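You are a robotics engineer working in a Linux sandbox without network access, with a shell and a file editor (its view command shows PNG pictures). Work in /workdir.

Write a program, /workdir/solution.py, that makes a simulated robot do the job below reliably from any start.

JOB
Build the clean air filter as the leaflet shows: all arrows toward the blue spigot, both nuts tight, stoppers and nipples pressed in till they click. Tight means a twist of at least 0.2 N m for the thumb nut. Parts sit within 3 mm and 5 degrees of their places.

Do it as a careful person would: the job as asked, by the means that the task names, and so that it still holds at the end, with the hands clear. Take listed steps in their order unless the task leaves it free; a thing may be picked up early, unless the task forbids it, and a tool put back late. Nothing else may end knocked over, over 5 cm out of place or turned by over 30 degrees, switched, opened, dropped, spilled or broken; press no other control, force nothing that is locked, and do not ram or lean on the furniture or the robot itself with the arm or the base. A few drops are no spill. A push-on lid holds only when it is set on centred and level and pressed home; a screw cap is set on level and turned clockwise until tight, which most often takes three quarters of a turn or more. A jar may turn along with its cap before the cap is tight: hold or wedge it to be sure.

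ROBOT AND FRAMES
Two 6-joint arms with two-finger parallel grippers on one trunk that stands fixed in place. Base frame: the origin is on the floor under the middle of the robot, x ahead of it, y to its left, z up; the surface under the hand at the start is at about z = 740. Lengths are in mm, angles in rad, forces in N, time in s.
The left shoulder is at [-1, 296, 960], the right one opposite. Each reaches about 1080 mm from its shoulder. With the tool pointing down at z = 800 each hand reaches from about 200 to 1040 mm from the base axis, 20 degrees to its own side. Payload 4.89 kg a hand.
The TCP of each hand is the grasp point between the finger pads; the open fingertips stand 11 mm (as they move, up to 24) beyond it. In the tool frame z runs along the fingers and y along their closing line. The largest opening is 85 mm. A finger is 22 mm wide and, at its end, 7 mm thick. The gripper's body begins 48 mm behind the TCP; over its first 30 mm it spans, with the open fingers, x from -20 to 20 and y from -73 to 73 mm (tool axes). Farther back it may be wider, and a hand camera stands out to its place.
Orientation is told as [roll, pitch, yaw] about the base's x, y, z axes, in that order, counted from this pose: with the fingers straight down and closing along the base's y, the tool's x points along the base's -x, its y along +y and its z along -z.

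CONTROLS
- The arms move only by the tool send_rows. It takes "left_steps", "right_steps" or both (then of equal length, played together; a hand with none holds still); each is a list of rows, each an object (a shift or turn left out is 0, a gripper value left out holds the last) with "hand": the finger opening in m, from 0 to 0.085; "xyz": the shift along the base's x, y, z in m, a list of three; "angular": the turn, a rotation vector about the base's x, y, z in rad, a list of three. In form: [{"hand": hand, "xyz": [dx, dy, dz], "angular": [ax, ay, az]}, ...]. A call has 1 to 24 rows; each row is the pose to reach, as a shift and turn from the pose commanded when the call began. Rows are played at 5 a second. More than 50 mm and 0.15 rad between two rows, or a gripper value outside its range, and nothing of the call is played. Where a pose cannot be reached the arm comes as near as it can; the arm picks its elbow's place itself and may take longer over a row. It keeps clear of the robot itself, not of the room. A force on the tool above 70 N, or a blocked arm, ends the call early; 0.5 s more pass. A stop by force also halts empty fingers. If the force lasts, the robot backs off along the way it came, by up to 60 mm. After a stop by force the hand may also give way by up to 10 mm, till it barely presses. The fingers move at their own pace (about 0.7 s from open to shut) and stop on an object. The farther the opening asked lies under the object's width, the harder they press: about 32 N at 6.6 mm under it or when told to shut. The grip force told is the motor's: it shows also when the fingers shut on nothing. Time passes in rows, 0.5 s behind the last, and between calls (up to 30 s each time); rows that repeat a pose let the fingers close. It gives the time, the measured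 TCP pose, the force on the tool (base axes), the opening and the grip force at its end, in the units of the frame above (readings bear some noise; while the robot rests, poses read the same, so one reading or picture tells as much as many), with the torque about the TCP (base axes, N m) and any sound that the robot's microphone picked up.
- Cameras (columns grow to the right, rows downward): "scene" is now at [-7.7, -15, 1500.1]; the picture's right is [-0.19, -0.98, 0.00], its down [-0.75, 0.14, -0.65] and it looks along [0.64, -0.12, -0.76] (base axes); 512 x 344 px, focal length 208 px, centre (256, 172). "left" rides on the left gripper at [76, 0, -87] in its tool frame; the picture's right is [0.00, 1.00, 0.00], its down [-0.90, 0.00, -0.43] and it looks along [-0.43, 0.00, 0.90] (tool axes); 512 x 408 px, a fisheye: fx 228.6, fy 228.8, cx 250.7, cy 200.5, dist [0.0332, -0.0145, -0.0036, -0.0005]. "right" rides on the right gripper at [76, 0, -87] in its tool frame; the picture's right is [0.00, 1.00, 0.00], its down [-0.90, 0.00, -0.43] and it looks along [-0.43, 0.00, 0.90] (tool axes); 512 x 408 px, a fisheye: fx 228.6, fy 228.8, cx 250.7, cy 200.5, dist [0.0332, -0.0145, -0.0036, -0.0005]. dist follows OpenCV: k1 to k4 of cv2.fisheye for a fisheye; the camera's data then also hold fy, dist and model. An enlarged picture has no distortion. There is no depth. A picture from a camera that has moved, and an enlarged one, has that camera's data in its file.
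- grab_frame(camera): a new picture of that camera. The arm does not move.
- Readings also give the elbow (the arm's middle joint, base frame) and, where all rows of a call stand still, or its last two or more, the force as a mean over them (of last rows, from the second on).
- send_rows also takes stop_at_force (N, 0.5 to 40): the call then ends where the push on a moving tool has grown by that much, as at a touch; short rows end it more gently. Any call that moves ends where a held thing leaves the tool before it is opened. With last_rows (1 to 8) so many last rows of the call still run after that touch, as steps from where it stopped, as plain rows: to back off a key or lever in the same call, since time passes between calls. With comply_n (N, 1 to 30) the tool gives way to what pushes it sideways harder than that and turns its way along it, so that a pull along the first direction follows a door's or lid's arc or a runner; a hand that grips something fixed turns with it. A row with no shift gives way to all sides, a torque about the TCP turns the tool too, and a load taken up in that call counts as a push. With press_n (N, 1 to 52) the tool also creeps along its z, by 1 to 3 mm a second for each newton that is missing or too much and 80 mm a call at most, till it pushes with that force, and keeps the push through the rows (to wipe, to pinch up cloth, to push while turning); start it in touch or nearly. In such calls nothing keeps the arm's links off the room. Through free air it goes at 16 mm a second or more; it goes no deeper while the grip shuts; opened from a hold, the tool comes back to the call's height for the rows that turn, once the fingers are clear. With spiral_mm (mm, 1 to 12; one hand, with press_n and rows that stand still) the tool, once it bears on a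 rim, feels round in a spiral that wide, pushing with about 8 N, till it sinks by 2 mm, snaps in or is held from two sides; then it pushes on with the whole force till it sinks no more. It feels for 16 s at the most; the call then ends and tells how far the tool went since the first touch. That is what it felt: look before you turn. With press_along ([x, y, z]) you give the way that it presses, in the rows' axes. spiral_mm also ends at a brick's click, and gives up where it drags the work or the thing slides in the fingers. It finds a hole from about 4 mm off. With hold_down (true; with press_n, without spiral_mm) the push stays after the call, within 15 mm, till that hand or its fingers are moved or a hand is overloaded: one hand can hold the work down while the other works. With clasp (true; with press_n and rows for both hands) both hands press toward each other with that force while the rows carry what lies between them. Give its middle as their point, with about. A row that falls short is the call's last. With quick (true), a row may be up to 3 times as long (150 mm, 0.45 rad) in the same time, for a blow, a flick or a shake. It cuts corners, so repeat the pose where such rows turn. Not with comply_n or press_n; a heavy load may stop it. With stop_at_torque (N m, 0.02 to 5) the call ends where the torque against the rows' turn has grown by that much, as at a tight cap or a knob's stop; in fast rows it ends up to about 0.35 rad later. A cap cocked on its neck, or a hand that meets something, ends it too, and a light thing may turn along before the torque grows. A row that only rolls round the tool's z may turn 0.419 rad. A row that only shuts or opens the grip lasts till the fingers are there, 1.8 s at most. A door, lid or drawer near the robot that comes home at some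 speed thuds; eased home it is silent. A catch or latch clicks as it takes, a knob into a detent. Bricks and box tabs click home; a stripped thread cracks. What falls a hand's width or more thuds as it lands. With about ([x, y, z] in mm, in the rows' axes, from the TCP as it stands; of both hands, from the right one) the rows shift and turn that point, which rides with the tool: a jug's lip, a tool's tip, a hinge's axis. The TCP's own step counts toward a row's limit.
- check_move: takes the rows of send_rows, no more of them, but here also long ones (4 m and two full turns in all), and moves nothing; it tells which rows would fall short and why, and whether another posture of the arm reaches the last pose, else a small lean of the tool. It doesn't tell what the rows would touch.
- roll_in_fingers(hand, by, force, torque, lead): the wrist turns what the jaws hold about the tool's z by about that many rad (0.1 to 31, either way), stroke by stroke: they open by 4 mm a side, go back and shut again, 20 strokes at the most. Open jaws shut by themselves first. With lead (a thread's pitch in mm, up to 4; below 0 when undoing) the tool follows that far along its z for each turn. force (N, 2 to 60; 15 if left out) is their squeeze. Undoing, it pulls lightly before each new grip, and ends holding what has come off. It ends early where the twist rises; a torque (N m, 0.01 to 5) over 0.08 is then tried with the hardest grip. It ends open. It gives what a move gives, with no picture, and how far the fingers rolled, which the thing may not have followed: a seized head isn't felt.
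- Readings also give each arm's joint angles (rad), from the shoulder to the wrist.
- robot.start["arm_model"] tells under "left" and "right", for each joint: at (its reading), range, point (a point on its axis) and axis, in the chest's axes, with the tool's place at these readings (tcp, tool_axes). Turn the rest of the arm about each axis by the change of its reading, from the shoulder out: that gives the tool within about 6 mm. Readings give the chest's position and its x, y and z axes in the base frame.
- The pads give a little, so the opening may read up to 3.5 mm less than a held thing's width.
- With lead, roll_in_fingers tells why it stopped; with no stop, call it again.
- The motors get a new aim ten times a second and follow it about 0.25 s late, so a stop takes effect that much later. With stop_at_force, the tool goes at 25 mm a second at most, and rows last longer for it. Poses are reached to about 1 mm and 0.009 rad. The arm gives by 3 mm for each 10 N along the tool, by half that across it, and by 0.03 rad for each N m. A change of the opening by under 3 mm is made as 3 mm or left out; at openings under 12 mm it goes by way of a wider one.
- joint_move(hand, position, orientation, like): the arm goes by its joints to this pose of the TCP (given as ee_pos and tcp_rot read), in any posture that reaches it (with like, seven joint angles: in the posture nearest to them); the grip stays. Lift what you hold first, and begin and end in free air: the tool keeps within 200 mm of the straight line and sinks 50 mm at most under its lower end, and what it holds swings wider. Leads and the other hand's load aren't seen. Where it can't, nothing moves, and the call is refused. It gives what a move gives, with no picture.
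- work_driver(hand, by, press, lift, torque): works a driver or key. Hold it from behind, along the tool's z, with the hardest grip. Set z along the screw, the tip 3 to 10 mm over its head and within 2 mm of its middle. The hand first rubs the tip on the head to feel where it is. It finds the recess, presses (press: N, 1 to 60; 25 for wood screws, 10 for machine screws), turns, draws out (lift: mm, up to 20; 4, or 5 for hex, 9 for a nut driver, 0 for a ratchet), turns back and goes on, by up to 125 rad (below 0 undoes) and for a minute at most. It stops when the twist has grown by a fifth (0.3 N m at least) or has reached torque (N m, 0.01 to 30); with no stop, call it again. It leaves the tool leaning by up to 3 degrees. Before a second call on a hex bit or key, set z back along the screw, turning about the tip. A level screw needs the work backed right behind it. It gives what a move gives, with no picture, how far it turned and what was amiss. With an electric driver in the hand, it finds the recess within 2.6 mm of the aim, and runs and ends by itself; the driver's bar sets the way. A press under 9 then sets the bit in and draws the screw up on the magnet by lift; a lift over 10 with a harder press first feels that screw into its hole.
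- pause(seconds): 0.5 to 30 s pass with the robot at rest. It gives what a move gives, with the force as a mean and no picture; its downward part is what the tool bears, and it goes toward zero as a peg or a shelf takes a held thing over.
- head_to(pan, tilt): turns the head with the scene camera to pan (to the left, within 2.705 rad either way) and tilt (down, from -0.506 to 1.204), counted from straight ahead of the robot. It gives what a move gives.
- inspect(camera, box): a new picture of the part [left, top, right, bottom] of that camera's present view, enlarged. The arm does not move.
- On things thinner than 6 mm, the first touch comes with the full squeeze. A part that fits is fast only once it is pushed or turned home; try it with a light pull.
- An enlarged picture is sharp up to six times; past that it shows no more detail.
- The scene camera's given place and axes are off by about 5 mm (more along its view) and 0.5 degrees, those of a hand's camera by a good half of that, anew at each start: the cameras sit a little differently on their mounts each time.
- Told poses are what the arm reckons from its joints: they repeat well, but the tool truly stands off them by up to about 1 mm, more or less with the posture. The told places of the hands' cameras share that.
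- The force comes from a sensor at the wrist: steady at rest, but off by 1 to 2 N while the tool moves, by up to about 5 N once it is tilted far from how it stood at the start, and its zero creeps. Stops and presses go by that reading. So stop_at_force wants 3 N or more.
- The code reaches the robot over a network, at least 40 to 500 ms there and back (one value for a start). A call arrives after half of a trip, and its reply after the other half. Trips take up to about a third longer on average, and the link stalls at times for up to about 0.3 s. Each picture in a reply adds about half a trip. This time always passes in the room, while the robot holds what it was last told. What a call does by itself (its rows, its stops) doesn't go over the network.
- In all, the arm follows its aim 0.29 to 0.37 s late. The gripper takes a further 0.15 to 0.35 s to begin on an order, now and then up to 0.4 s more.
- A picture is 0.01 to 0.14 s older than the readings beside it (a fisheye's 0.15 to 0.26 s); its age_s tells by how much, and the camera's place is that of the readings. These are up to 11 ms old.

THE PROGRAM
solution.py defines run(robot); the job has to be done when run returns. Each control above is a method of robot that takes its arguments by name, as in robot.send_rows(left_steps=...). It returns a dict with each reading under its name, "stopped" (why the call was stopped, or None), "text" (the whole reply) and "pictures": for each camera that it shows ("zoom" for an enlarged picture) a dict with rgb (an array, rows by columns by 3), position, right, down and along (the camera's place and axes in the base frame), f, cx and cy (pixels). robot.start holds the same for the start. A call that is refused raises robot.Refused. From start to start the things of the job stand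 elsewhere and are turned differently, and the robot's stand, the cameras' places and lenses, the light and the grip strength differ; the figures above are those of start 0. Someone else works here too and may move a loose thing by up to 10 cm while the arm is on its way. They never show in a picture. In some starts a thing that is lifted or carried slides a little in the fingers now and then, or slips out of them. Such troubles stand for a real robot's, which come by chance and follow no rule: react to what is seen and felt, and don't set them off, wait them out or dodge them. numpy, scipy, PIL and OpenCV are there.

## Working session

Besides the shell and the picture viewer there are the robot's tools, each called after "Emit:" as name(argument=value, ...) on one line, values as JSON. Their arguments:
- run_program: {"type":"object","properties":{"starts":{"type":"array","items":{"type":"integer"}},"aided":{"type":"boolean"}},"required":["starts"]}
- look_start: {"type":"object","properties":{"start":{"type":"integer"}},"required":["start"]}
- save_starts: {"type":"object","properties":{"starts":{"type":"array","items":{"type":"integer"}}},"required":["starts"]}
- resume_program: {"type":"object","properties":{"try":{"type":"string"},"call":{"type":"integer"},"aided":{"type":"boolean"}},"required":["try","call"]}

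Start 0 reads:
time_s: 0.0
left_ee_pos: [559.7, 24.2, 1093.9]
left_tcp_rot: [0.002, 0.0, -0.002]
left_wrist_force: [0.0, 0.0, 0.0]
left_torque: [0.0, 0.0, 0.0]
left_width: 85.1
left_finger_force: 0.0
left_joint angles: [0.459, 0.316, 0.0, 1.326, 1.642, 1.573, 0.457]
left_elbow: [175.9, 355.0, 1363.9]
right_ee_pos: [633.6, -462.9, 1076.2]
right_tcp_rot: [0.0, 0.0, -0.002]
right_wrist_force: [0.0, 0.0, 0.0]
right_torque: [0.0, 0.0, 0.0]
right_width: 85.1
right_finger_force: 0.0
right_joint angles: [-0.311, 0.171, 0.0, 1.555, 1.726, 1.571, -0.309]
right_elbow: [131.0, -434.8, 1378.8]
chest position: [0.1, -0.1, 960.0]
chest axes: [[1.0, -0.0002, 0.0], [0.0002, 1.0, 0.0], [0.0, 0.0, 1.0]]
head pan, tilt: [-0.19, 0.864]
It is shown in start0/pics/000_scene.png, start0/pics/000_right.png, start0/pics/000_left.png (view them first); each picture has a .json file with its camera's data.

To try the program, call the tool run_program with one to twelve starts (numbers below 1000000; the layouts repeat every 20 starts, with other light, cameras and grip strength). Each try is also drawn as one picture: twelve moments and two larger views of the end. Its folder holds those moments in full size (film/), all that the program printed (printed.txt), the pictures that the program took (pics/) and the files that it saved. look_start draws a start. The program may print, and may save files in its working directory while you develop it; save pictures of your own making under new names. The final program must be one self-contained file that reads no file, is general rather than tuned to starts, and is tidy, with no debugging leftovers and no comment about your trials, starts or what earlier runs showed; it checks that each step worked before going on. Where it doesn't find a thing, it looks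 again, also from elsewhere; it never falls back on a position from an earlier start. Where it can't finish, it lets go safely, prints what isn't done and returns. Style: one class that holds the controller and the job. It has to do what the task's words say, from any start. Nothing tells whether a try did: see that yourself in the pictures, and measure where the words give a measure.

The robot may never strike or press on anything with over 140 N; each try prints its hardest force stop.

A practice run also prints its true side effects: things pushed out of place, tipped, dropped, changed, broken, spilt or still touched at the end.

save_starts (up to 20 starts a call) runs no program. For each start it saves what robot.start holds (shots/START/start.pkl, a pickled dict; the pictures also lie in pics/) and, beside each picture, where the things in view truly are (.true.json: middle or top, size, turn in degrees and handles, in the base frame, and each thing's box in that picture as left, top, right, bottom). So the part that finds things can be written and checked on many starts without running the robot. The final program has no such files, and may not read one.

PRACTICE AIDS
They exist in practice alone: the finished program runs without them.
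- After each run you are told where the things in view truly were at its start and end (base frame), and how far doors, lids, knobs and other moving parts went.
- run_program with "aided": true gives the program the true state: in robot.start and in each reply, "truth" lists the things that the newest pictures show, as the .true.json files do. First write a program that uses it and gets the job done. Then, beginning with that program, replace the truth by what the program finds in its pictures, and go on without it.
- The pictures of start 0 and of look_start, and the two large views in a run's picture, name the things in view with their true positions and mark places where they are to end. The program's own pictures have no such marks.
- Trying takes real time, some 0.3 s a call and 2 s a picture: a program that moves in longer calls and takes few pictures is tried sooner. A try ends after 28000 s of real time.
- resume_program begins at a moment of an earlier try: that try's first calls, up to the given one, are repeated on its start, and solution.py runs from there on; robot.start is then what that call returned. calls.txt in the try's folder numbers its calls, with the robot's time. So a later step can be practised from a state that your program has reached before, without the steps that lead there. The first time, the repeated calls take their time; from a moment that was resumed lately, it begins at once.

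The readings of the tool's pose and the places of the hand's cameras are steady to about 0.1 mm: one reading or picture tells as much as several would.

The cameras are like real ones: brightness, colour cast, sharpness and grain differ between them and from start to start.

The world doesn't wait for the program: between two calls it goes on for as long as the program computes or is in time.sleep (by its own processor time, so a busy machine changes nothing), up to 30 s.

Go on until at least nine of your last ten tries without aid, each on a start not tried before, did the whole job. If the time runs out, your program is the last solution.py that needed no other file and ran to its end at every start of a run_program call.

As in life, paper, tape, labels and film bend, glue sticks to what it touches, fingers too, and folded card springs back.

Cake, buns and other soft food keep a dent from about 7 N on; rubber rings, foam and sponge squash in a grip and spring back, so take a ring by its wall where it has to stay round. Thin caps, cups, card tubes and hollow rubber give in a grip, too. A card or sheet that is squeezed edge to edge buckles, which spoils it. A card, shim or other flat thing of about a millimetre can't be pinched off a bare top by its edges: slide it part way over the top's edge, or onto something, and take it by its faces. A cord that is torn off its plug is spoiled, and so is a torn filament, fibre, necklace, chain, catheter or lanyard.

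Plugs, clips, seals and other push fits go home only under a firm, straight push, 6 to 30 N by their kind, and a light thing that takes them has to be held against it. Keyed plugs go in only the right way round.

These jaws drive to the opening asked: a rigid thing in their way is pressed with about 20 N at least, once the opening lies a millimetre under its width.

```bash
cd /workdir; ls -laR . | head -50; for f in start0/pics/*.json; do echo $f; cat $f; echo; done; nproc; free -g; python3 -c "import numpy, scipy, cv2, PIL; print(numpy.__version__, scipy.__version__, cv2.__version__, PIL.__version__)"; python3 --version
```

```text
.:
total 16
drwxr-xr-x  4 agent agent 4096 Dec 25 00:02 .
drwxr-xr-x 22 root  root  4096 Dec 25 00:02 ..
drwxr-xr-x  2 agent agent 4096 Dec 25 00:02 pics
drwxr-xr-x  3 agent agent 4096 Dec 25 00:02 start0

./pics:
total 8
drwxr-xr-x 2 agent agent 4096 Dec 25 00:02 .
drwxr-xr-x 4 agent agent 4096 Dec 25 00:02 ..

./start0:
total 12
drwxr-xr-x 3 agent agent 4096 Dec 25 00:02 .
drwxr-xr-x 4 agent agent 4096 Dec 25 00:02 ..
drwxr-xr-x 2 agent agent 4096 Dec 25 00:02 pics

./start0/pics:
total 948
drwxr-xr-x 2 agent agent   4096 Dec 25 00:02 .
drwxr-xr-x 3 agent agent   4096 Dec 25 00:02 ..
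-rw-r--r-- 1 agent agent    271 Jan  1  1970 000_left.json
-rw-r--r-- 1 agent agent 336137 Jan  1  1970 000_left.png
-rw-r--r-- 1 agent agent    272 Jan  1  1970 000_right.json
-rw-r--r-- 1 agent agent 346938 Jan  1  1970 000_right.png
-rw-r--r-- 1 agent agent    195 Jan  1  1970 000_scene.json
-rw-r--r-- 1 agent agent 259508 Jan  1  1970 000_scene.png
start0/pics/000_left.json
{"position": [482.8, 23.9, 1181.5], "right": [0.0031, 1.0, 0.0008], "down": [0.9025, -0.0031, 0.4307], "along": [0.4307, -0.0006, -0.9025], "f": 228.6, "cx": 250.7, "cy": 200.5, "fy": 228.8, "dist": [0.0332, -0.0145, -0.0036, -0.0005], "model": "fisheye", "age_s": 0.211}
start0/pics/000_right.json
{"position": [557.5, -463.3, 1162.9], "right": [0.0032, 1.0, 0.0004], "down": [0.9024, -0.0031, 0.4307], "along": [0.4307, -0.001, -0.9024], "f": 228.6, "cx": 250.7, "cy": 200.5, "fy": 228.8, "dist": [0.0332, -0.0145, -0.0036, -0.0005], "model": "fisheye", "age_s": 0.196}
start0/pics/000_scene.json
{"position": [-7.7, -15.0, 1500.1], "right": [-0.1891, -0.982, 0.0], "down": [-0.7471, 0.1439, -0.6489], "along": [0.6372, -0.1227, -0.7609], "f": 208.0, "cx": 256.0, "cy": 172.0, "age_s": 0.021}
2
               total        used        free      shared  buff/cache   available
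Mem:               3           0           3           0           0           3
Swap:              0           0           0
2.3.5 1.16.1 4.12.0 12.3.0
Python 3.13.15
```

View /workdir/start0/pics/000_scene.png

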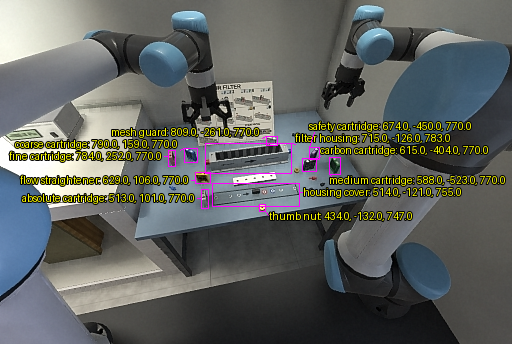

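View /workdir/start0/pics/000_right.png

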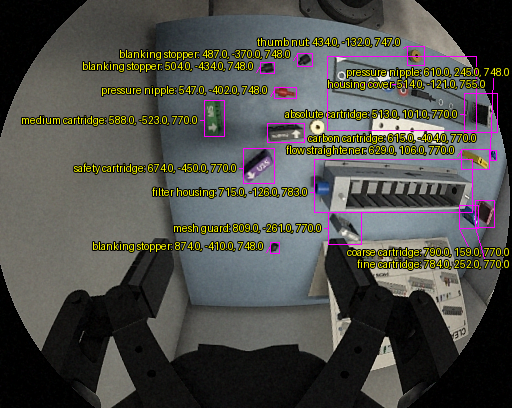

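View /workdir/start0/pics/000_left.png

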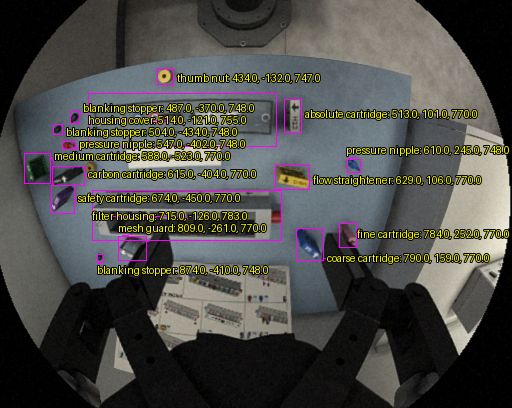

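Emit:
save_starts(starts=[0,1,2,3,4,5,6,7,8,9,10,11,12,13,14,15,16,17,18,19])

```text
shots/0: start.pkl, pics/000_scene.true.json, pics/000_right.true.json, pics/000_left.true.json
shots/1: start.pkl, pics/000_scene.true.json, pics/000_right.true.json, pics/000_left.true.json
shots/2: start.pkl, pics/000_scene.true.json, pics/000_right.true.json, pics/000_left.true.json
shots/3: start.pkl, pics/000_scene.true.json, pics/000_right.true.json, pics/000_left.true.json
shots/4: start.pkl, pics/000_scene.true.json, pics/000_right.true.json, pics/000_left.true.json
shots/5: start.pkl, pics/000_scene.true.json, pics/000_right.true.json, pics/000_left.true.json
shots/6: start.pkl, pics/000_scene.true.json, pics/000_right.true.json, pics/000_left.true.json
shots/7: start.pkl, pics/000_scene.true.json, pics/000_right.true.json, pics/000_left.true.json
shots/8: start.pkl, pics/000_scene.true.json, pics/000_right.true.json, pics/000_left.true.json
shots/9: start.pkl, pics/000_scene.true.json, pics/000_right.true.json, pics/000_left.true.json
shots/10: start.pkl, pics/000_scene.true.json, pics/000_right.true.json, pics/000_left.true.json
shots/11: start.pkl, pics/000_scene.true.json, pics/000_right.true.json, pics/000_left.true.json
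shots/12: start.pkl, pics/000_scene.true.json, pics/000_right.true.json, pics/000_left.true.json
shots/13: start.pkl, pics/000_scene.true.json, pics/000_right.true.json, pics/000_left.true.json
shots/14: start.pkl, pics/000_scene.true.json, pics/000_right.true.json, pics/000_left.true.json
shots/15: start.pkl, pics/000_scene.true.json, pics/000_right.true.json, pics/000_left.true.json
shots/16: start.pkl, pics/000_scene.true.json, pics/000_right.true.json, pics/000_left.true.json
shots/17: start.pkl, pics/000_scene.true.json, pics/000_right.true.json, pics/000_left.true.json
shots/18: start.pkl, pics/000_scene.true.json, pics/000_right.true.json, pics/000_left.true.json
shots/19: start.pkl, pics/000_scene.true.json, pics/000_right.true.json, pics/000_left.true.json
```

```bash
cd /workdir; ls shots/0 shots/0/pics; cat shots/0/pics/000_right.true.json; echo; python3 -c "
import pickle
s=pickle.load(open('shots/0/start.pkl','rb'))
for k,v in s.items():
    if k=='pictures':
        for c,p in v.items(): print(c,{a:(b.shape if hasattr(b,'shape') and b.ndim>1 else b) for a,b in p.items()})
    else: print(k,repr(v))
"
```

```text
shots/0:
pics
start.pkl

shots/0/pics:
000_left.json
000_left.png
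000_left.true.json
000_right.json
000_right.png
000_right.true.json
000_scene.json
000_scene.png
000_scene.true.json
{"time_s": 0.0, "things": [{"name": "filter housing", "centre": [715.0, -126.0, 783.0], "size": [428.0, 90.0, 86.0], "yaw": -90.0, "tilt": 0, "foot_top_z": [740.0, 826.0], "box": [314, 159, 472, 212]}, {"name": "mesh guard", "centre": [809.0, -261.0, 770.0], "size": [16.0, 55.0, 60.0], "yaw": -28.0, "tilt": 0, "foot_top_z": [740.0, 800.0], "box": [328, 212, 361, 244]}, {"name": "coarse cartridge", "centre": [790.0, 159.0, 770.0], "size": [16.0, 55.0, 60.0], "yaw": 138.0, "tilt": 0, "foot_top_z": [740.0, 800.0], "box": [459, 205, 478, 228]}, {"name": "medium cartridge", "centre": [588.0, -523.0, 770.0], "size": [16.0, 55.0, 60.0], "yaw": 95.0, "tilt": 0, "foot_top_z": [740.0, 800.0], "box": [204, 100, 224, 136]}, {"name": "fine cartridge", "centre": [784.0, 252.0, 770.0], "size": [16.0, 55.0, 60.0], "yaw": -85.0, "tilt": 0, "foot_top_z": [740.0, 800.0], "box": [475, 200, 494, 227]}, {"name": "carbon cartridge", "centre": [615.0, -404.0, 770.0], "size": [16.0, 55.0, 60.0], "yaw": -173.0, "tilt": 0, "foot_top_z": [740.0, 800.0], "box": [267, 123, 304, 142]}, {"name": "absolute cartridge", "centre": [513.0, 101.0, 770.0], "size": [16.0, 55.0, 60.0], "yaw": -88.0, "tilt": 0, "foot_top_z": [740.0, 800.0], "box": [464, 93, 497, 132]}, {"name": "safety cartridge", "centre": [674.0, -450.0, 770.0], "size": [16.0, 55.0, 60.0], "yaw": 40.0, "tilt": 0, "foot_top_z": [740.0, 800.0], "box": [243, 148, 274, 183]}, {"name": "flow straightener", "centre": [629.0, 106.0, 770.0], "size": [16.0, 55.0, 60.0], "yaw": -12.0, "tilt": 0, "foot_top_z": [740.0, 800.0], "box": [461, 149, 489, 169]}, {"name": "housing cover", "centre": [514.0, -121.0, 755.0], "size": [384.0, 68.0, 30.0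], "yaw": -92.0, "tilt": 0, "foot_top_z": [740.0, 770.0], "box": [327, 56, 476, 130]}, {"name": "blanking stopper", "centre": [487.0, -370.0, 748.0], "size": [16.0, 16.0, 22.0], "yaw": -51.0, "tilt": 90, "foot_top_z": [740.0, 756.0], "box": [297, 53, 312, 66]}, {"name": "blanking stopper", "centre": [874.0, -410.0, 748.0], "size": [16.0, 16.0, 22.0], "yaw": -24.0, "tilt": 90, "foot_top_z": [740.0, 756.0], "box": [270, 242, 279, 253]}, {"name": "pressure nipple", "centre": [547.0, -402.0, 748.0], "size": [16.0, 16.0, 37.0], "yaw": 82.0, "tilt": 90, "foot_top_z": [740.0, 756.0], "box": [274, 87, 296, 98]}, {"name": "pressure nipple", "centre": [610.0, 245.0, 748.0], "size": [16.0, 16.0, 37.0], "yaw": 55.0, "tilt": 90, "foot_top_z": [740.0, 756.0], "box": [490, 150, 496, 160]}, {"name": "blanking stopper", "centre": [504.0, -434.0, 748.0], "size": [16.0, 16.0, 22.0], "yaw": -75.0, "tilt": 90, "foot_top_z": [740.0, 756.0], "box": [260, 62, 274, 73]}, {"name": "thumb nut", "centre": [434.0, -132.0, 747.0], "size": [27.0, 27.0, 15.0], "yaw": -75.0, "tilt": 0, "foot_top_z": [740.0, 755.0], "box": [407, 46, 424, 65]}]}
stopped None
text 'time_s: 0.0\nleft_ee_pos: [559.7, 24.2, 1093.9]\nleft_tcp_rot: [0.002, 0.0, -0.002]\nleft_wrist_force: [0.0, 0.0, 0.0]\nleft_torque: [0.0, 0.0, 0.0]\nleft_width: 85.1\nleft_finger_force: 0.0\nleft_joint angles: [0.459, 0.316, 0.0, 1.326, 1.642, 1.573, 0.457]\nleft_elbow: [175.9, 355.0, 1363.9]\nright_ee_pos: [633.6, -462.9, 1076.2]\nright_tcp_rot: [0.0, 0.0, -0.002]\nright_wrist_force: [0.0, 0.0, 0.0]\nright_torque: [0.0, 0.0, 0.0]\nright_width: 85.1\nright_finger_force: 0.0\nright_joint angles: [-0.311, 0.171, 0.0, 1.555, 1.726, 1.571, -0.309]\nright_elbow: [131.0, -434.8, 1378.8]\nchest position: [0.1, -0.1, 960.0]\nchest axes: [[1.0, -0.0002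, 0.0], [0.0002, 1.0, 0.0], [0.0, 0.0, 1.0]]\nhead pan, tilt: [-0.19, 0.864]'
time_s 0.0
left_ee_pos [559.7, 24.2, 1093.9]
left_tcp_rot [0.002, 0.0, -0.002]
left_wrist_force [0.0, 0.0, 0.0]
left_torque [0.0, 0.0, 0.0]
left_width 85.1
left_finger_force 0.0
left_joint angles [0.459, 0.316, 0.0, 1.326, 1.642, 1.573, 0.457]
left_elbow [175.9, 355.0, 1363.9]
right_ee_pos [633.6, -462.9, 1076.2]
right_tcp_rot [0.0, 0.0, -0.002]
right_wrist_force [0.0, 0.0, 0.0]
right_torque [0.0, 0.0, 0.0]
right_width 85.1
right_finger_force 0.0
right_joint angles [-0.311, 0.171, 0.0, 1.555, 1.726, 1.571, -0.309]
right_elbow [131.0, -434.8, 1378.8]
chest position [0.1, -0.1, 960.0]
chest axes [[1.0, -0.0002, 0.0], [0.0002, 1.0, 0.0], [0.0, 0.0, 1.0]]
head pan, tilt [-0.19, 0.864]
scene {'position': array([  -7.7,  -15. , 1500.1]), 'right': array([-0.1891, -0.982 ,  0.    ]), 'down': array([-0.7471,  0.1439, -0.6489]), 'along': array([ 0.6372, -0.1227, -0.7609]), 'f': 208.0, 'cx': 256.0, 'cy': 172.0, 'age_s': 0.021, 'rgb': (344, 512, 3)}
right {'position': array([ 557.5, -463.3, 1162.9]), 'right': array([3.2e-03, 1.0e+00, 4.0e-04]), 'down': array([ 0.9024, -0.0031,  0.4307]), 'along': array([ 0.4307, -0.001 , -0.9024]), 'f': 228.6, 'cx': 250.7, 'cy': 200.5, 'fy': 228.8, 'dist': array([ 0.0332, -0.0145, -0.0036, -0.0005]), 'model': 'fisheye', 'age_s': 0.196, 'rgb': (408, 512, 3)}
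left {'position': array([ 482.8,   23.9, 1181.5]), 'right': array([3.1e-03, 1.0e+00, 8.0e-04]), 'down': array([ 0.9025, -0.0031,  0.4307]), 'along': array([ 4.307e-01, -6.000e-04, -9.025e-01]), 'f': 228.6, 'cx': 250.7, 'cy': 200.5, 'fy': 228.8, 'dist': array([ 0.0332, -0.0145, -0.0036, -0.0005]), 'model': 'fisheye', 'age_s': 0.211, 'rgb': (408, 512, 3)}
arm_model {'left': {'at': [0.45815, 0.31643, 0.0, 1.32558, 1.64166, 1.57167, 0.4571], 'range': [[-2.96706, 2.96706], [-1.65806, 1.95477], [0.0, 0.0], [0.03491, 2.86234], [-1.15192, 4.76475], [-2.96706, 2.96706], [-3.05433, 3.05433]], 'point': [[60.0, 420.0, 0.0], [-1.0, 296.2, 0.0], [-1.0, 296.2, 0.0], [175.5, 355.2, 403.9], [526.2, 182.3, 376.0], [470.0, 68.4, 376.0], [559.7, 24.2, 276.0]], 'axis': [[0.0, 0.0, -1.0], [0.4423, 0.8969, 0.0], [0.0, 0.0, 0.0], [0.4423, 0.8969, 0.0], [-0.4423, -0.8969, 0.0], [0.8969, -0.4423, -0.0003], [-0.0001, -0.001, 1.0]], 'slides': [False, False, False, False, False, False, False], 'tcp': [559.7, 24.4, 133.9], 'tool_axes': [[-1.0, 0.0011, -0.0001], [0.0011, 1.0, 0.001], [0.0001, 0.001, -1.0]]}, 'right': {'at': [-0.30997, 0.17069, 0.0, 1.55526, 1.72613, 1.57027, -0.30875], 'range': [[-2.96706, 2.96706], [-1.65806, 1.95477], [0.0, 0.0], [0.03491, 2.86234], [-1.15192, 4.76475], [-2.96706, 2.96706], [-3.05433, 3.05433]], 'point': [[60.0, -420.0, 0.0], [102.1, -288.6, 0.0], [102.1, -288.6, 0.0], [130.9, -435.4, 418.8], [499.7, -553.5, 358.3], [538.5, -432.5, 358.3], [633.7, -463.0, 258.3]], 'axis': [[0.0, 0.0, 1.0], [0.305, 0.9523, 0.0], [0.0, 0.0, 0.0], [0.305, 0.9523, 0.0], [-0.305, -0.9523, 0.0], [-0.9523, 0.305, -0.0002], [0.0004, 0.0004, -1.0]], 'slides': [False, False, False, False, False, False, False], 'tcp': [633.8, -462.9, 116.3], 'tool_axes': [[-1.0, 0.0012, -0.0004], [0.0012, 1.0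, 0.0004], [0.0004, 0.0004, -1.0]]}}
```

```bash
cd /workdir; mkdir -p v; cat > lay.py <<'E'
import json,sys
for s in range(20):
    T={}
    for c in ['scene','left','right']:
        for t in json.load(open(f'shots/{s}/pics/000_{c}.true.json'))['things']:
            T[(t['name'],tuple(t['centre']))]=t
    print('== start',s)
    for k,t in sorted(T.items()):
        print('  ',t['name'],t['centre'],t['size'],t['yaw'],t['tilt'],t['foot_top_z'], {a:b for a,b in t.items() if a not in ('name','centre','size','yaw','tilt','foot_top_z','box')} or '')
E
python3 lay.py | head -110
python3 -c "
from PIL import Image
import pickle
for c in ['scene','left','right']:
    s=pickle.load(open('shots/0/start.pkl','rb'))
    im=Image.fromarray(s['pictures'][c]['rgb']); im.resize((im.width*3,im.height*3),Image.LANCZOS).save(f'v/{c}0.png')
"
```

```text
== start 0
   absolute cartridge [513.0, 101.0, 770.0] [16.0, 55.0, 60.0] -88.0 0 [740.0, 800.0] 
   blanking stopper [487.0, -370.0, 748.0] [16.0, 16.0, 22.0] -51.0 90 [740.0, 756.0] 
   blanking stopper [504.0, -434.0, 748.0] [16.0, 16.0, 22.0] -75.0 90 [740.0, 756.0] 
   blanking stopper [874.0, -410.0, 748.0] [16.0, 16.0, 22.0] -24.0 90 [740.0, 756.0] 
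   carbon cartridge [615.0, -404.0, 770.0] [16.0, 55.0, 60.0] -173.0 0 [740.0, 800.0] 
   coarse cartridge [790.0, 159.0, 770.0] [16.0, 55.0, 60.0] 138.0 0 [740.0, 800.0] 
   filter housing [715.0, -126.0, 783.0] [428.0, 90.0, 86.0] -90.0 0 [740.0, 826.0] 
   fine cartridge [784.0, 252.0, 770.0] [16.0, 55.0, 60.0] -85.0 0 [740.0, 800.0] 
   flow straightener [629.0, 106.0, 770.0] [16.0, 55.0, 60.0] -12.0 0 [740.0, 800.0] 
   housing cover [514.0, -121.0, 755.0] [384.0, 68.0, 30.0] -92.0 0 [740.0, 770.0] 
   medium cartridge [588.0, -523.0, 770.0] [16.0, 55.0, 60.0] 95.0 0 [740.0, 800.0] 
   mesh guard [809.0, -261.0, 770.0] [16.0, 55.0, 60.0] -28.0 0 [740.0, 800.0] 
   pressure nipple [547.0, -402.0, 748.0] [16.0, 16.0, 37.0] 82.0 90 [740.0, 756.0] 
   pressure nipple [610.0, 245.0, 748.0] [16.0, 16.0, 37.0] 55.0 90 [740.0, 756.0] 
   safety cartridge [674.0, -450.0, 770.0] [16.0, 55.0, 60.0] 40.0 0 [740.0, 800.0] 
   thumb nut [434.0, -132.0, 747.0] [27.0, 27.0, 15.0] -75.0 0 [740.0, 755.0] 
== start 1
   absolute cartridge [597.0, 153.0, 770.0] [16.0, 55.0, 60.0] -119.0 0 [740.0, 800.0] 
   blanking stopper [429.0, -137.0, 748.0] [16.0, 16.0, 22.0] -85.0 90 [740.0, 756.0] 
   blanking stopper [583.0, -404.0, 748.0] [16.0, 16.0, 22.0] 154.0 90 [740.0, 756.0] 
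   blanking stopper [632.0, 51.0, 748.0] [16.0, 16.0, 22.0] 20.0 90 [740.0, 756.0] 
   carbon cartridge [747.0, -445.0, 770.0] [16.0, 55.0, 60.0] -143.0 0 [740.0, 800.0] 
   coarse cartridge [461.0, 252.0, 770.0] [16.0, 55.0, 60.0] -173.0 0 [740.0, 800.0] 
   filter housing [700.0, -80.0, 783.0] [428.0, 90.0, 86.0] -90.0 0 [740.0, 826.0] 
   fine cartridge [784.0, 69.0, 770.0] [16.0, 55.0, 60.0] 25.0 0 [740.0, 800.0] 
   flow straightener [805.0, 224.0, 770.0] [16.0, 55.0, 60.0] 66.0 0 [740.0, 800.0] 
   housing cover [505.0, -96.0, 755.0] [384.0, 68.0, 30.0] -91.0 0 [740.0, 770.0] 
   medium cartridge [716.0, -344.0, 770.0] [16.0, 55.0, 60.0] -152.0 0 [740.0, 800.0] 
   mesh guard [631.0, -330.0, 770.0] [16.0, 55.0, 60.0] -114.0 0 [740.0, 800.0] 
   pressure nipple [741.0, 199.0, 748.0] [16.0, 16.0, 37.0] -123.0 90 [740.0, 756.0] 
   pressure nipple [790.0, -57.0, 748.0] [16.0, 16.0, 37.0] 77.0 90 [740.0, 756.0] 
   safety cartridge [573.0, -517.0, 770.0] [16.0, 55.0, 60.0] 85.0 0 [740.0, 800.0] 
   thumb nut [878.0, 183.0, 747.0] [27.0, 27.0, 15.0] -68.0 0 [740.0, 755.0] 
== start 2
   absolute cartridge [504.0, 208.0, 770.0] [16.0, 55.0, 60.0] -120.0 0 [740.0, 800.0] 
   blanking stopper [523.0, -44.0, 748.0] [16.0, 16.0, 22.0] 149.0 90 [740.0, 756.0] 
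   blanking stopper [653.0, 124.0, 748.0] [16.0, 16.0, 22.0] 4.0 90 [740.0, 756.0] 
   blanking stopper [797.0, -239.0, 748.0] [16.0, 16.0, 22.0] -134.0 90 [740.0, 756.0] 
   carbon cartridge [565.0, -422.0, 770.0] [16.0, 55.0, 60.0] -108.0 0 [740.0, 800.0] 
   coarse cartridge [704.0, 171.0, 770.0] [16.0, 55.0, 60.0] -32.0 0 [740.0, 800.0] 
   filter housing [700.0, -130.0, 783.0] [428.0, 90.0, 86.0] -90.0 0 [740.0, 826.0] 
   fine cartridge [858.0, 191.0, 770.0] [16.0, 55.0, 60.0] 133.0 0 [740.0, 800.0] 
   flow straightener [801.0, 6.0, 770.0] [16.0, 55.0, 60.0] 169.0 0 [740.0, 800.0] 
   housing cover [448.0, -222.0, 755.0] [384.0, 68.0, 30.0] -87.0 0 [740.0, 770.0] 
   medium cartridge [498.0, -551.0, 770.0] [16.0, 55.0, 60.0] 64.0 0 [740.0, 800.0] 
   mesh guard [578.0, -301.0, 770.0] [16.0, 55.0, 60.0] 120.0 0 [740.0, 800.0] 
   pressure nipple [509.0, 46.0, 748.0] [16.0, 16.0, 37.0] -135.0 90 [740.0, 756.0] 
   pressure nipple [611.0, 85.0, 748.0] [16.0, 16.0, 37.0] -84.0 90 [740.0, 756.0] 
   safety cartridge [714.0, -535.0, 770.0] [16.0, 55.0, 60.0] 119.0 0 [740.0, 800.0] 
   thumb nut [565.0, 126.0, 747.0] [27.0, 27.0, 15.0] 65.0 0 [740.0, 755.0] 
== start 3
   absolute cartridge [571.0, 197.0, 770.0] [16.0, 55.0, 60.0] 178.0 0 [740.0, 800.0] 
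   blanking stopper [530.0, -217.0, 748.0] [16.0, 16.0, 22.0] 139.0 90 [740.0, 756.0] 
   blanking stopper [753.0, 167.0, 748.0] [16.0, 16.0, 22.0] 11.0 90 [740.0, 756.0] 
   blanking stopper [799.0, -356.0, 748.0] [16.0, 16.0, 22.0] -60.0 90 [740.0, 756.0] 
   carbon cartridge [394.0, -308.0, 770.0] [16.0, 55.0, 60.0] -70.0 0 [740.0, 800.0] 
   coarse cartridge [571.0, 341.0, 770.0] [16.0, 55.0, 60.0] -109.0 0 [740.0, 800.0] 
   filter housing [654.0, -76.0, 783.0] [428.0, 90.0, 86.0] -90.0 0 [740.0, 826.0] 
   fine cartridge [753.0, -64.0, 770.0] [16.0, 55.0, 60.0] -165.0 0 [740.0, 800.0] 
   flow straightener [689.0, 252.0, 770.0] [16.0, 55.0, 60.0] -2.0 0 [740.0, 800.0] 
   housing cover [420.0, -71.0, 755.0] [384.0, 68.0, 30.0] -94.0 0 [740.0, 770.0] 
   medium cartridge [507.0, -316.0, 770.0] [16.0, 55.0, 60.0] -142.0 0 [740.0, 800.0] 
   mesh guard [555.0, -484.0, 770.0] [16.0, 55.0, 60.0] 52.0 0 [740.0, 800.0] 
   pressure nipple [545.0, 109.0, 748.0] [16.0, 16.0, 37.0] 172.0 90 [740.0, 756.0] 
   pressure nipple [736.0, 107.0, 748.0] [16.0, 16.0, 37.0] -172.0 90 [740.0, 756.0] 
   safety cartridge [678.0, -411.0, 770.0] [16.0, 55.0, 60.0] 167.0 0 [740.0, 800.0] 
   thumb nut [750.0, 348.0, 747.0] [27.0, 27.0, 15.0] -55.0 0 [740.0, 755.0] 
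== start 4
   absolute cartridge [943.0, 332.0, 770.0] [16.0, 55.0, 60.0] 58.0 0 [740.0, 800.0] 
   blanking stopper [618.0, 181.0, 748.0] [16.0, 16.0, 22.0] 125.0 90 [740.0, 756.0] 
   blanking stopper [693.0, -337.0, 748.0] [16.0, 16.0, 22.0] 139.0 90 [740.0, 756.0] 
   blanking stopper [855.0, -233.0, 748.0] [16.0, 16.0, 22.0] 18.0 90 [740.0, 756.0] 
   carbon cartridge [692.0, -483.0, 770.0] [16.0, 55.0, 60.0] -35.0 0 [740.0, 800.0] 
   coarse cartridge [559.0, 196.0, 770.0] [16.0, 55.0, 60.0] 53.0 0 [740.0, 800.0] 
   filter housing [750.0, -80.0, 783.0] [428.0, 90.0, 86.0] -90.0 0 [740.0, 826.0] 
   fine cartridge [481.0, 72.0, 770.0] [16.0, 55.0, 60.0] 118.0 0 [740.0, 800.0] 
   flow straightener [839.0, -179.0, 770.0] [16.0, 55.0, 60.0] 25.0 0 [740.0, 800.0] 
   housing cover [535.0, -160.0, 755.0] [384.0, 68.0, 30.0] 80.0 0 [740.0, 770.0] 
   medium cartridge [700.0, -407.0, 770.0] [16.0, 55.0, 60.0] -28.0 0 [740.0, 800.0] 
   mesh guard [626.0, -470.0, 770.0] [16.0, 55.0, 60.0] 101.0 0 [740.0, 800.0] 
   pressure nipple [642.0, -262.0, 748.0] [16.0, 16.0, 37.0] 101.0 90 [740.0, 756.0] 
   pressure nipple [731.0, 194.0, 748.0] [16.0, 16.0, 37.0] 179.0 90 [740.0, 756.0] 
   safety cartridge [856.0, -341.0, 770.0] [16.0, 55.0, 60.0] -162.0 0 [740.0, 800.0] 
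   thumb nut [587.0, 318.0, 747.0] [27.0, 27.0, 15.0] 57.0 0 [740.0, 755.0] 
== start 5
   absolute cartridge [586.0, 90.0, 770.0] [16.0, 55.0, 60.0] 167.0 0 [740.0, 800.0] 
   blanking stopper [528.0, -408.0, 748.0] [16.0, 16.0, 22.0] 112.0 90 [740.0, 756.0] 
   blanking stopper [659.0, -392.0, 748.0] [16.0, 16.0, 22.0] 174.0 90 [740.0, 756.0] 
   blanking stopper [806.0, -315.0, 748.0] [16.0, 16.0, 22.0] -52.0 90 [740.0, 756.0] 
   carbon cartridge [556.0, -351.0, 770.0] [16.0, 55.0, 60.0] -101.0 0 [740.0, 800.0] 
   coarse cartridge [611.0, 232.0, 770.0] [16.0, 55.0, 60.0] -135.0 0 [740.0, 800.0] 
   filter housing [707.0, -141.0, 783.0] [428.0, 90.0, 86.0] -92.0 0 [740.0, 826.0] 
   fine cartridge [526.0, 149.0, 770.0] [16.0, 55.0, 60.0] 101.0 0 [740.0, 800.0] 
   flow straightener [721.0, 300.0, 770.0] [16.0, 55.0, 60.0] 133.0 0 [740.0, 800.0] 
   housing cover [500.0, -130.0, 755.0] [384.0, 68.0, 30.0] -90.0 0 [740.0, 770.0] 
   medium cartridge [683.0, -494.0, 770.0] [16.0, 55.0, 60.0] 85.0 0 [740.0, 800.0] 
   mesh guard [824.0, -525.0, 770.0] [16.0, 55.0, 60.0] -164.0 0 [740.0, 800.0] 
   pressure nipple [476.0, 107.0, 748.0] [16.0, 16.0, 37.0] -42.0 90 [740.0, 756.0] 
   pressure nipple [718.0, -410.0, 748.0] [16.0, 16.0, 37.0] 64.0 90 [740.0, 756.0] 
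   safety cartridge [591.0, -280.0, 770.0] [16.0, 55.0, 60.0] 126.0 0 [740.0, 800.0] 
   thumb nut [429.0, 18.0, 747.0] [27.0, 27.0, 15.0] -10.0 0 [740.0, 755.0] 
== start 6
   absolute cartridge [448.0, 108.0, 770.0] [16.0, 55.0, 60.0] -172.0 0 [740.0, 800.0] 
   blanking stopper [517.0, -328.0, 748.0] [16.0, 16.0, 22.0] -157.0 90 [740.0, 756.0] 
   blanking stopper [566.0, -422.0, 748.0] [16.0, 16.0, 22.0] -50.0 90 [740.0, 756.0] 
   blanking stopper [604.0, -343.0, 748.0] [16.0, 16.0, 22.0] -179.0 90 [740.0, 756.0] 
   carbon cartridge [500.0, -394.0, 770.0] [16.0, 55.0, 60.0] 134.0 0 [740.0, 800.0] 
   coarse cartridge [605.0, 251.0, 770.0] [16.0, 55.0, 60.0] 36.0 0 [740.0, 800.0] 
   filter housing [700.0, -80.0, 783.0] [428.0, 90.0, 86.0] -90.0 0 [740.0, 826.0] Traceback (most recent call last):
  File "/workdir/lay.py", line 9, in <module>
    print('  ',t['name'],t['centre'],t['size'],t['yaw'],t['tilt'],t['foot_top_z'], {a:b for a,b in t.items() if a not in ('name','centre','size','yaw','tilt','foot_top_z','box')} or '')
    ~~~~~^^^^^^^^^^^^^^^^^^^^^^^^^^^^^^^^^^^^^^^^^^^^^^^^^^^^^^^^^^^^^^^^^^^^^^^^^^^^^^^^^^^^^^^^^^^^^^^^^^^^^^^^^^^^^^^^^^^^^^^^^^^^^^^^^^^^^^^^^^^^^^^^^^^^^^^^^^^^^^^^^^^^^^^^^^^^^^^^
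BrokenPipeError: [Errno 32] Broken pipe
```

View /workdir/v/right0.png

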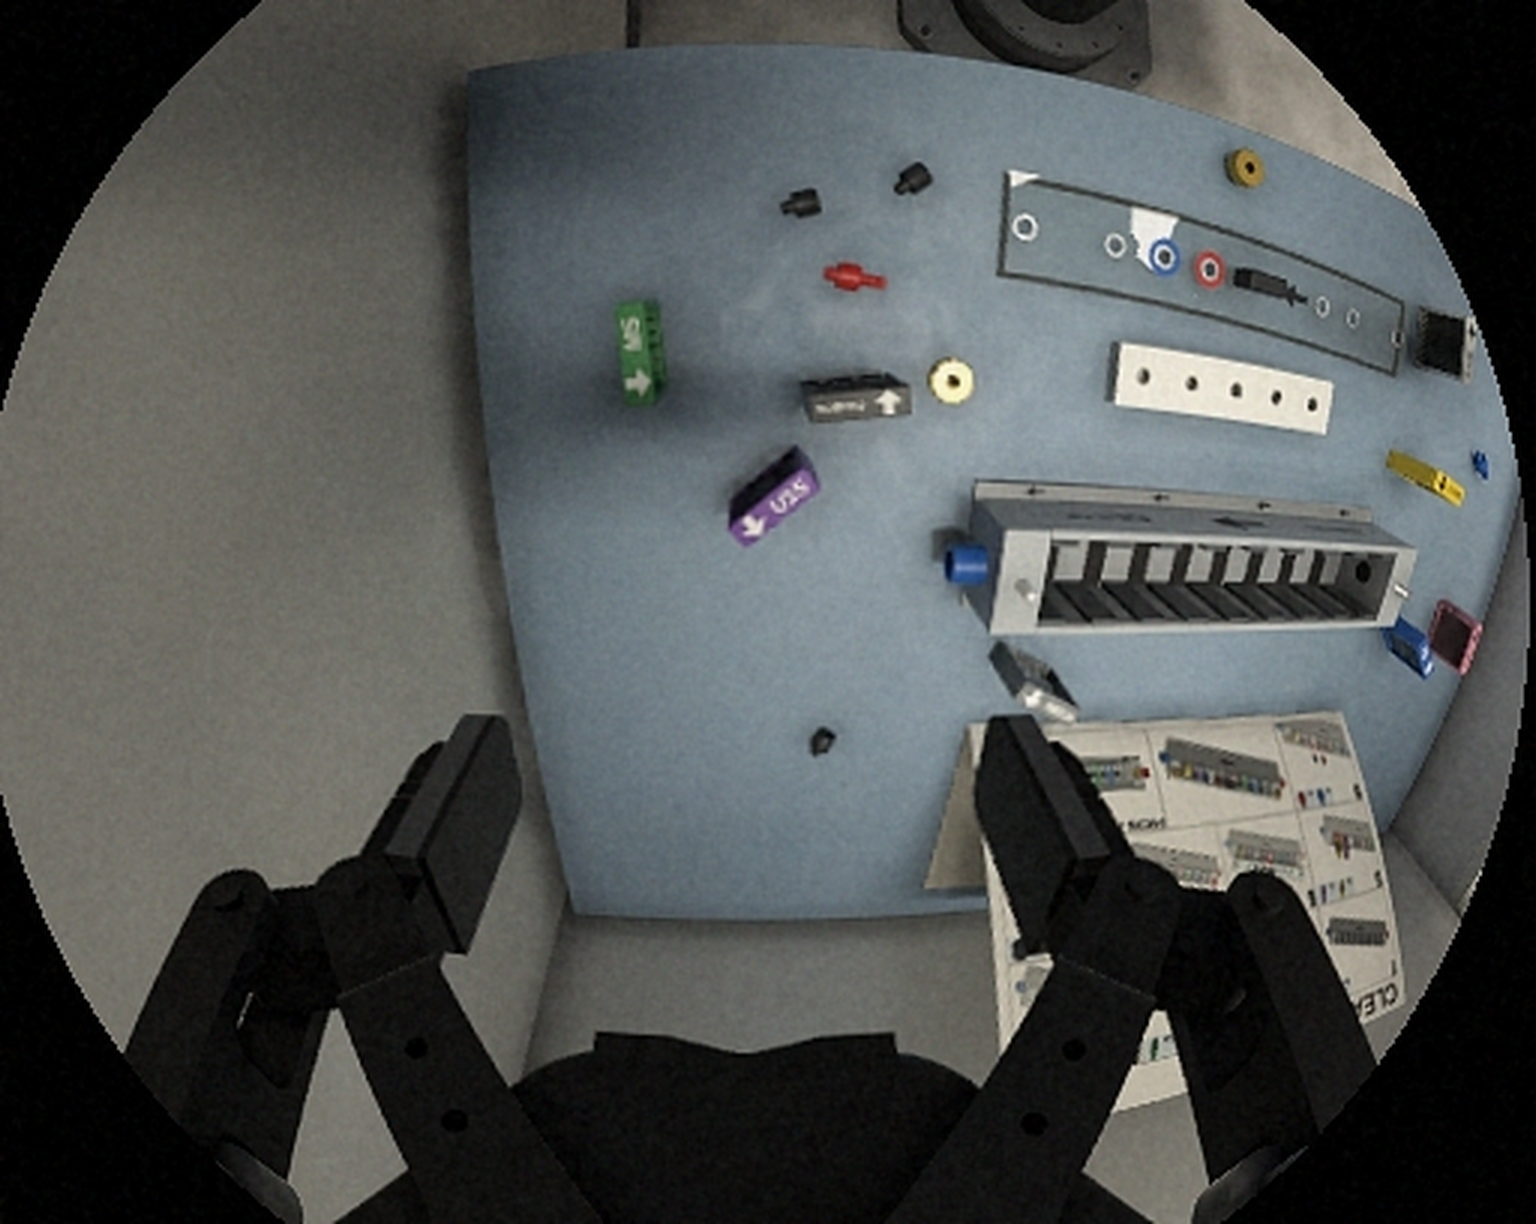

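```bash
cd /workdir; cat > solution.py <<'E'
import numpy as np
from PIL import Image
def run(robot):
    print([a for a in dir(robot) if not a.startswith('_')])
    print(robot.start.keys())
    print(robot.start.get('truth'))
    r=robot.send_rows(left_steps=[{"xyz":[-0.01*i,0.035*i,0.0]} for i in range(1,11)])
    print(r['text']); print(r.keys(), r['pictures'].keys())
    r=robot.head_to(pan=-0.1,tilt=0.6)
    print(r['text']); print(r.keys(), r['pictures'].keys())
    r=robot.inspect(camera='scene',box=[190,120,330,220])
    print(r['text']); p=r['pictures']['zoom']; print({k:(v if k!='rgb' else v.shape) for k,v in p.items()})
    for b in ([205,130,265,175],[255,130,315,175],[205,165,265,210],[255,165,315,210]):
        r=robot.inspect(camera='scene',box=b)
        p=r['pictures']['zoom']; print({k:(v if k!='rgb' else v.shape) for k,v in p.items()})
    r=robot.inspect(camera='right',box=[310,140,480,230])
    print(r['text']); p=r['pictures']['zoom']; print({k:(v if k!='rgb' else v.shape) for k,v in p.items()})
E
```

```text
(no output)
```

Emit:
run_program(starts=[0], aided=true)

```text
start 0: the program ran to its end; ended at 6 s after 8 calls; force stops 0; side effects: none; picture: runs/002_start0/film.png
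truly, at the start (base frame, mm): filter housing middle [715.0, -126.0, 783.0], turned -90.0 degrees; mesh guard middle [809.0, -261.0, 770.0], turned -28.0 degrees; coarse cartridge middle [790.0, 159.0, 770.0], turned 138.0 degrees; medium cartridge middle [588.0, -523.0, 770.0], turned 95.0 degrees; fine cartridge middle [784.0, 252.0, 770.0], turned -85.0 degrees; carbon cartridge middle [615.0, -404.0, 770.0], turned -173.0 degrees; absolute cartridge middle [513.0, 101.0, 770.0], turned -88.0 degrees; safety cartridge middle [674.0, -450.0, 770.0], turned 40.0 degrees; flow straightener middle [629.0, 106.0, 770.0], turned -12.0 degrees; housing cover middle [514.0, -121.0, 755.0], turned -92.0 degrees; blanking stopper middle [487.0, -370.0, 748.0], turned -51.0 degrees; blanking stopper middle [874.0, -410.0, 748.0], turned -24.0 degrees; pressure nipple middle [547.0, -402.0, 748.0], turned 82.0 degrees; pressure nipple middle [610.0, 245.0, 748.0], turned 55.0 degrees; blanking stopper middle [504.0, -434.0, 748.0], turned -75.0 degrees; thumb nut middle [434.0, -132.0, 747.0], turned -75.0 degrees
truly, at the end (base frame, mm): filter housing middle [715.0, -126.0, 783.0], turned -90.0 degrees; mesh guard middle [809.0, -261.0, 770.0], turned -28.0 degrees; coarse cartridge middle [790.0, 159.0, 770.0], turned 138.0 degrees; medium cartridge middle [588.0, -523.0, 770.0], turned 95.0 degrees; fine cartridge middle [784.0, 252.0, 770.0], turned -85.0 degrees; carbon cartridge middle [615.0, -404.0, 770.0], turned -173.0 degrees; absolute cartridge middle [513.0, 101.0, 770.0], turned -88.0 degrees; safety cartridge middle [674.0, -450.0, 770.0], turned 40.0 degrees; flow straightener middle [629.0, 106.0, 770.0], turned -12.0 degrees; housing cover middle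 [514.0, -121.0, 755.0], turned -92.0 degrees; blanking stopper middle [487.0, -370.0, 748.0], turned -51.0 degrees; blanking stopper middle [874.0, -410.0, 748.0], turned -24.0 degrees; pressure nipple middle [547.0, -402.0, 748.0], turned 82.0 degrees; pressure nipple middle [610.0, 245.0, 748.0], turned 55.0 degrees; blanking stopper middle [504.0, -434.0, 748.0], turned -75.0 degrees; thumb nut middle [434.0, -132.0, 747.0], turned -75.0 degrees
-0.225]
left_elbow: [-47.2, 389.1, 1370.1]
right_ee_pos: [633.6, -462.7, 1076.1]
right_tcp_rot: [0.0, 0.0, -0.002]
right_wrist_force: [-0.1, 0.6, 0.0]
right_torque: [-0.08, -0.01, 0.0]
right_width: 85.1
right_finger_force: 0.0
right_joint angles: [-0.311, 0.171, 0.0, 1.555, 1.726, 1.571, -0.309]
right_elbow: [131.0, -434.8, 1378.8]
chest position: [0.1, -0.1, 960.0]
chest axes: [[1.0, 0.0, 0.0], [0.0, 1.0, 0.0], [0.0, 0.0, 1.0]]
head pan, tilt: [-0.101, 0.602]
dict_keys(['stopped', 'text', 'time_s', 'left_ee_pos', 'left_tcp_rot', 'left_wrist_force', 'left_torque', 'left_width', 'left_finger_force', 'left_joint angles', 'left_elbow', 'right_ee_pos', 'right_tcp_rot', 'right_wrist_force', 'right_torque', 'right_width', 'right_finger_force', 'right_joint angles', 'right_elbow', 'chest position', 'chest axes', 'head pan, tilt', 'truth', 'pictures']) dict_keys([])
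3.44 times; it has an f, cx and cy of its own
{'position': array([   4.8,   -9.1, 1522.7]), 'right': array([-0.1002, -0.995 ,  0.    ]), 'down': array([-0.5635,  0.0568, -0.8242]), 'along': array([ 0.82  , -0.0826, -0.5664]), 'f': 715.4, 'cx': 242.2, 'cy': 178.9, 'age_s': 0.036, 'rgb': (344, 512, 3)}
{'position': array([   4.8,   -9.1, 1522.7]), 'right': array([-0.1002, -0.995 ,  0.    ]), 'down': array([-0.5635,  0.0567, -0.8242]), 'along': array([ 0.82  , -0.0826, -0.5663]), 'f': 1589.8, 'cx': 416.5, 'cy': 321.1, 'age_s': 0.033, 'rgb': (344, 512, 3)}
{'position': array([   4.8,   -9.1, 1522.7]), 'right': array([-0.1002, -0.995 ,  0.    ]), 'down': array([-0.5635,  0.0567, -0.8242]), 'along': array([ 0.82  , -0.0826, -0.5663]), 'f': 1589.8, 'cx': 34.3, 'cy': 321.1, 'age_s': 0.029, 'rgb': (344, 512, 3)}
{'position': array([   4.8,   -9.1, 1522.7]), 'right': array([-0.1002, -0.995 ,  0.    ]), 'down': array([-0.5635,  0.0567, -0.8242]), 'along': array([ 0.82  , -0.0826, -0.5663]), 'f': 1589.8, 'cx': 416.5, 'cy': 53.5, 'age_s': 0.023, 'rgb': (344, 512, 3)}
{'position': array([   4.8,   -9.1, 1522.7]), 'right': array([-0.1002, -0.995 ,  0.    ]), 'down': array([-0.5635,  0.0567, -0.8242]), 'along': array([ 0.82  , -0.0826, -0.5663]), 'f': 1589.8, 'cx': 34.3, 'cy': 53.5, 'age_s': 0.029, 'rgb': (344, 512, 3)}
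1.70 times; it has an f, cx and cy of its own
{'position': array([ 557.5, -463.1, 1162.8]), 'right': array([3.2e-03, 1.0e+00, 4.0e-04]), 'down': array([ 0.9024, -0.0031,  0.4307]), 'along': array([ 0.4307, -0.001 , -0.9024]), 'f': 388.0, 'cx': -103.1, 'cy': 298.7, 'age_s': 0.191, 'rgb': (512, 512, 3)}
```

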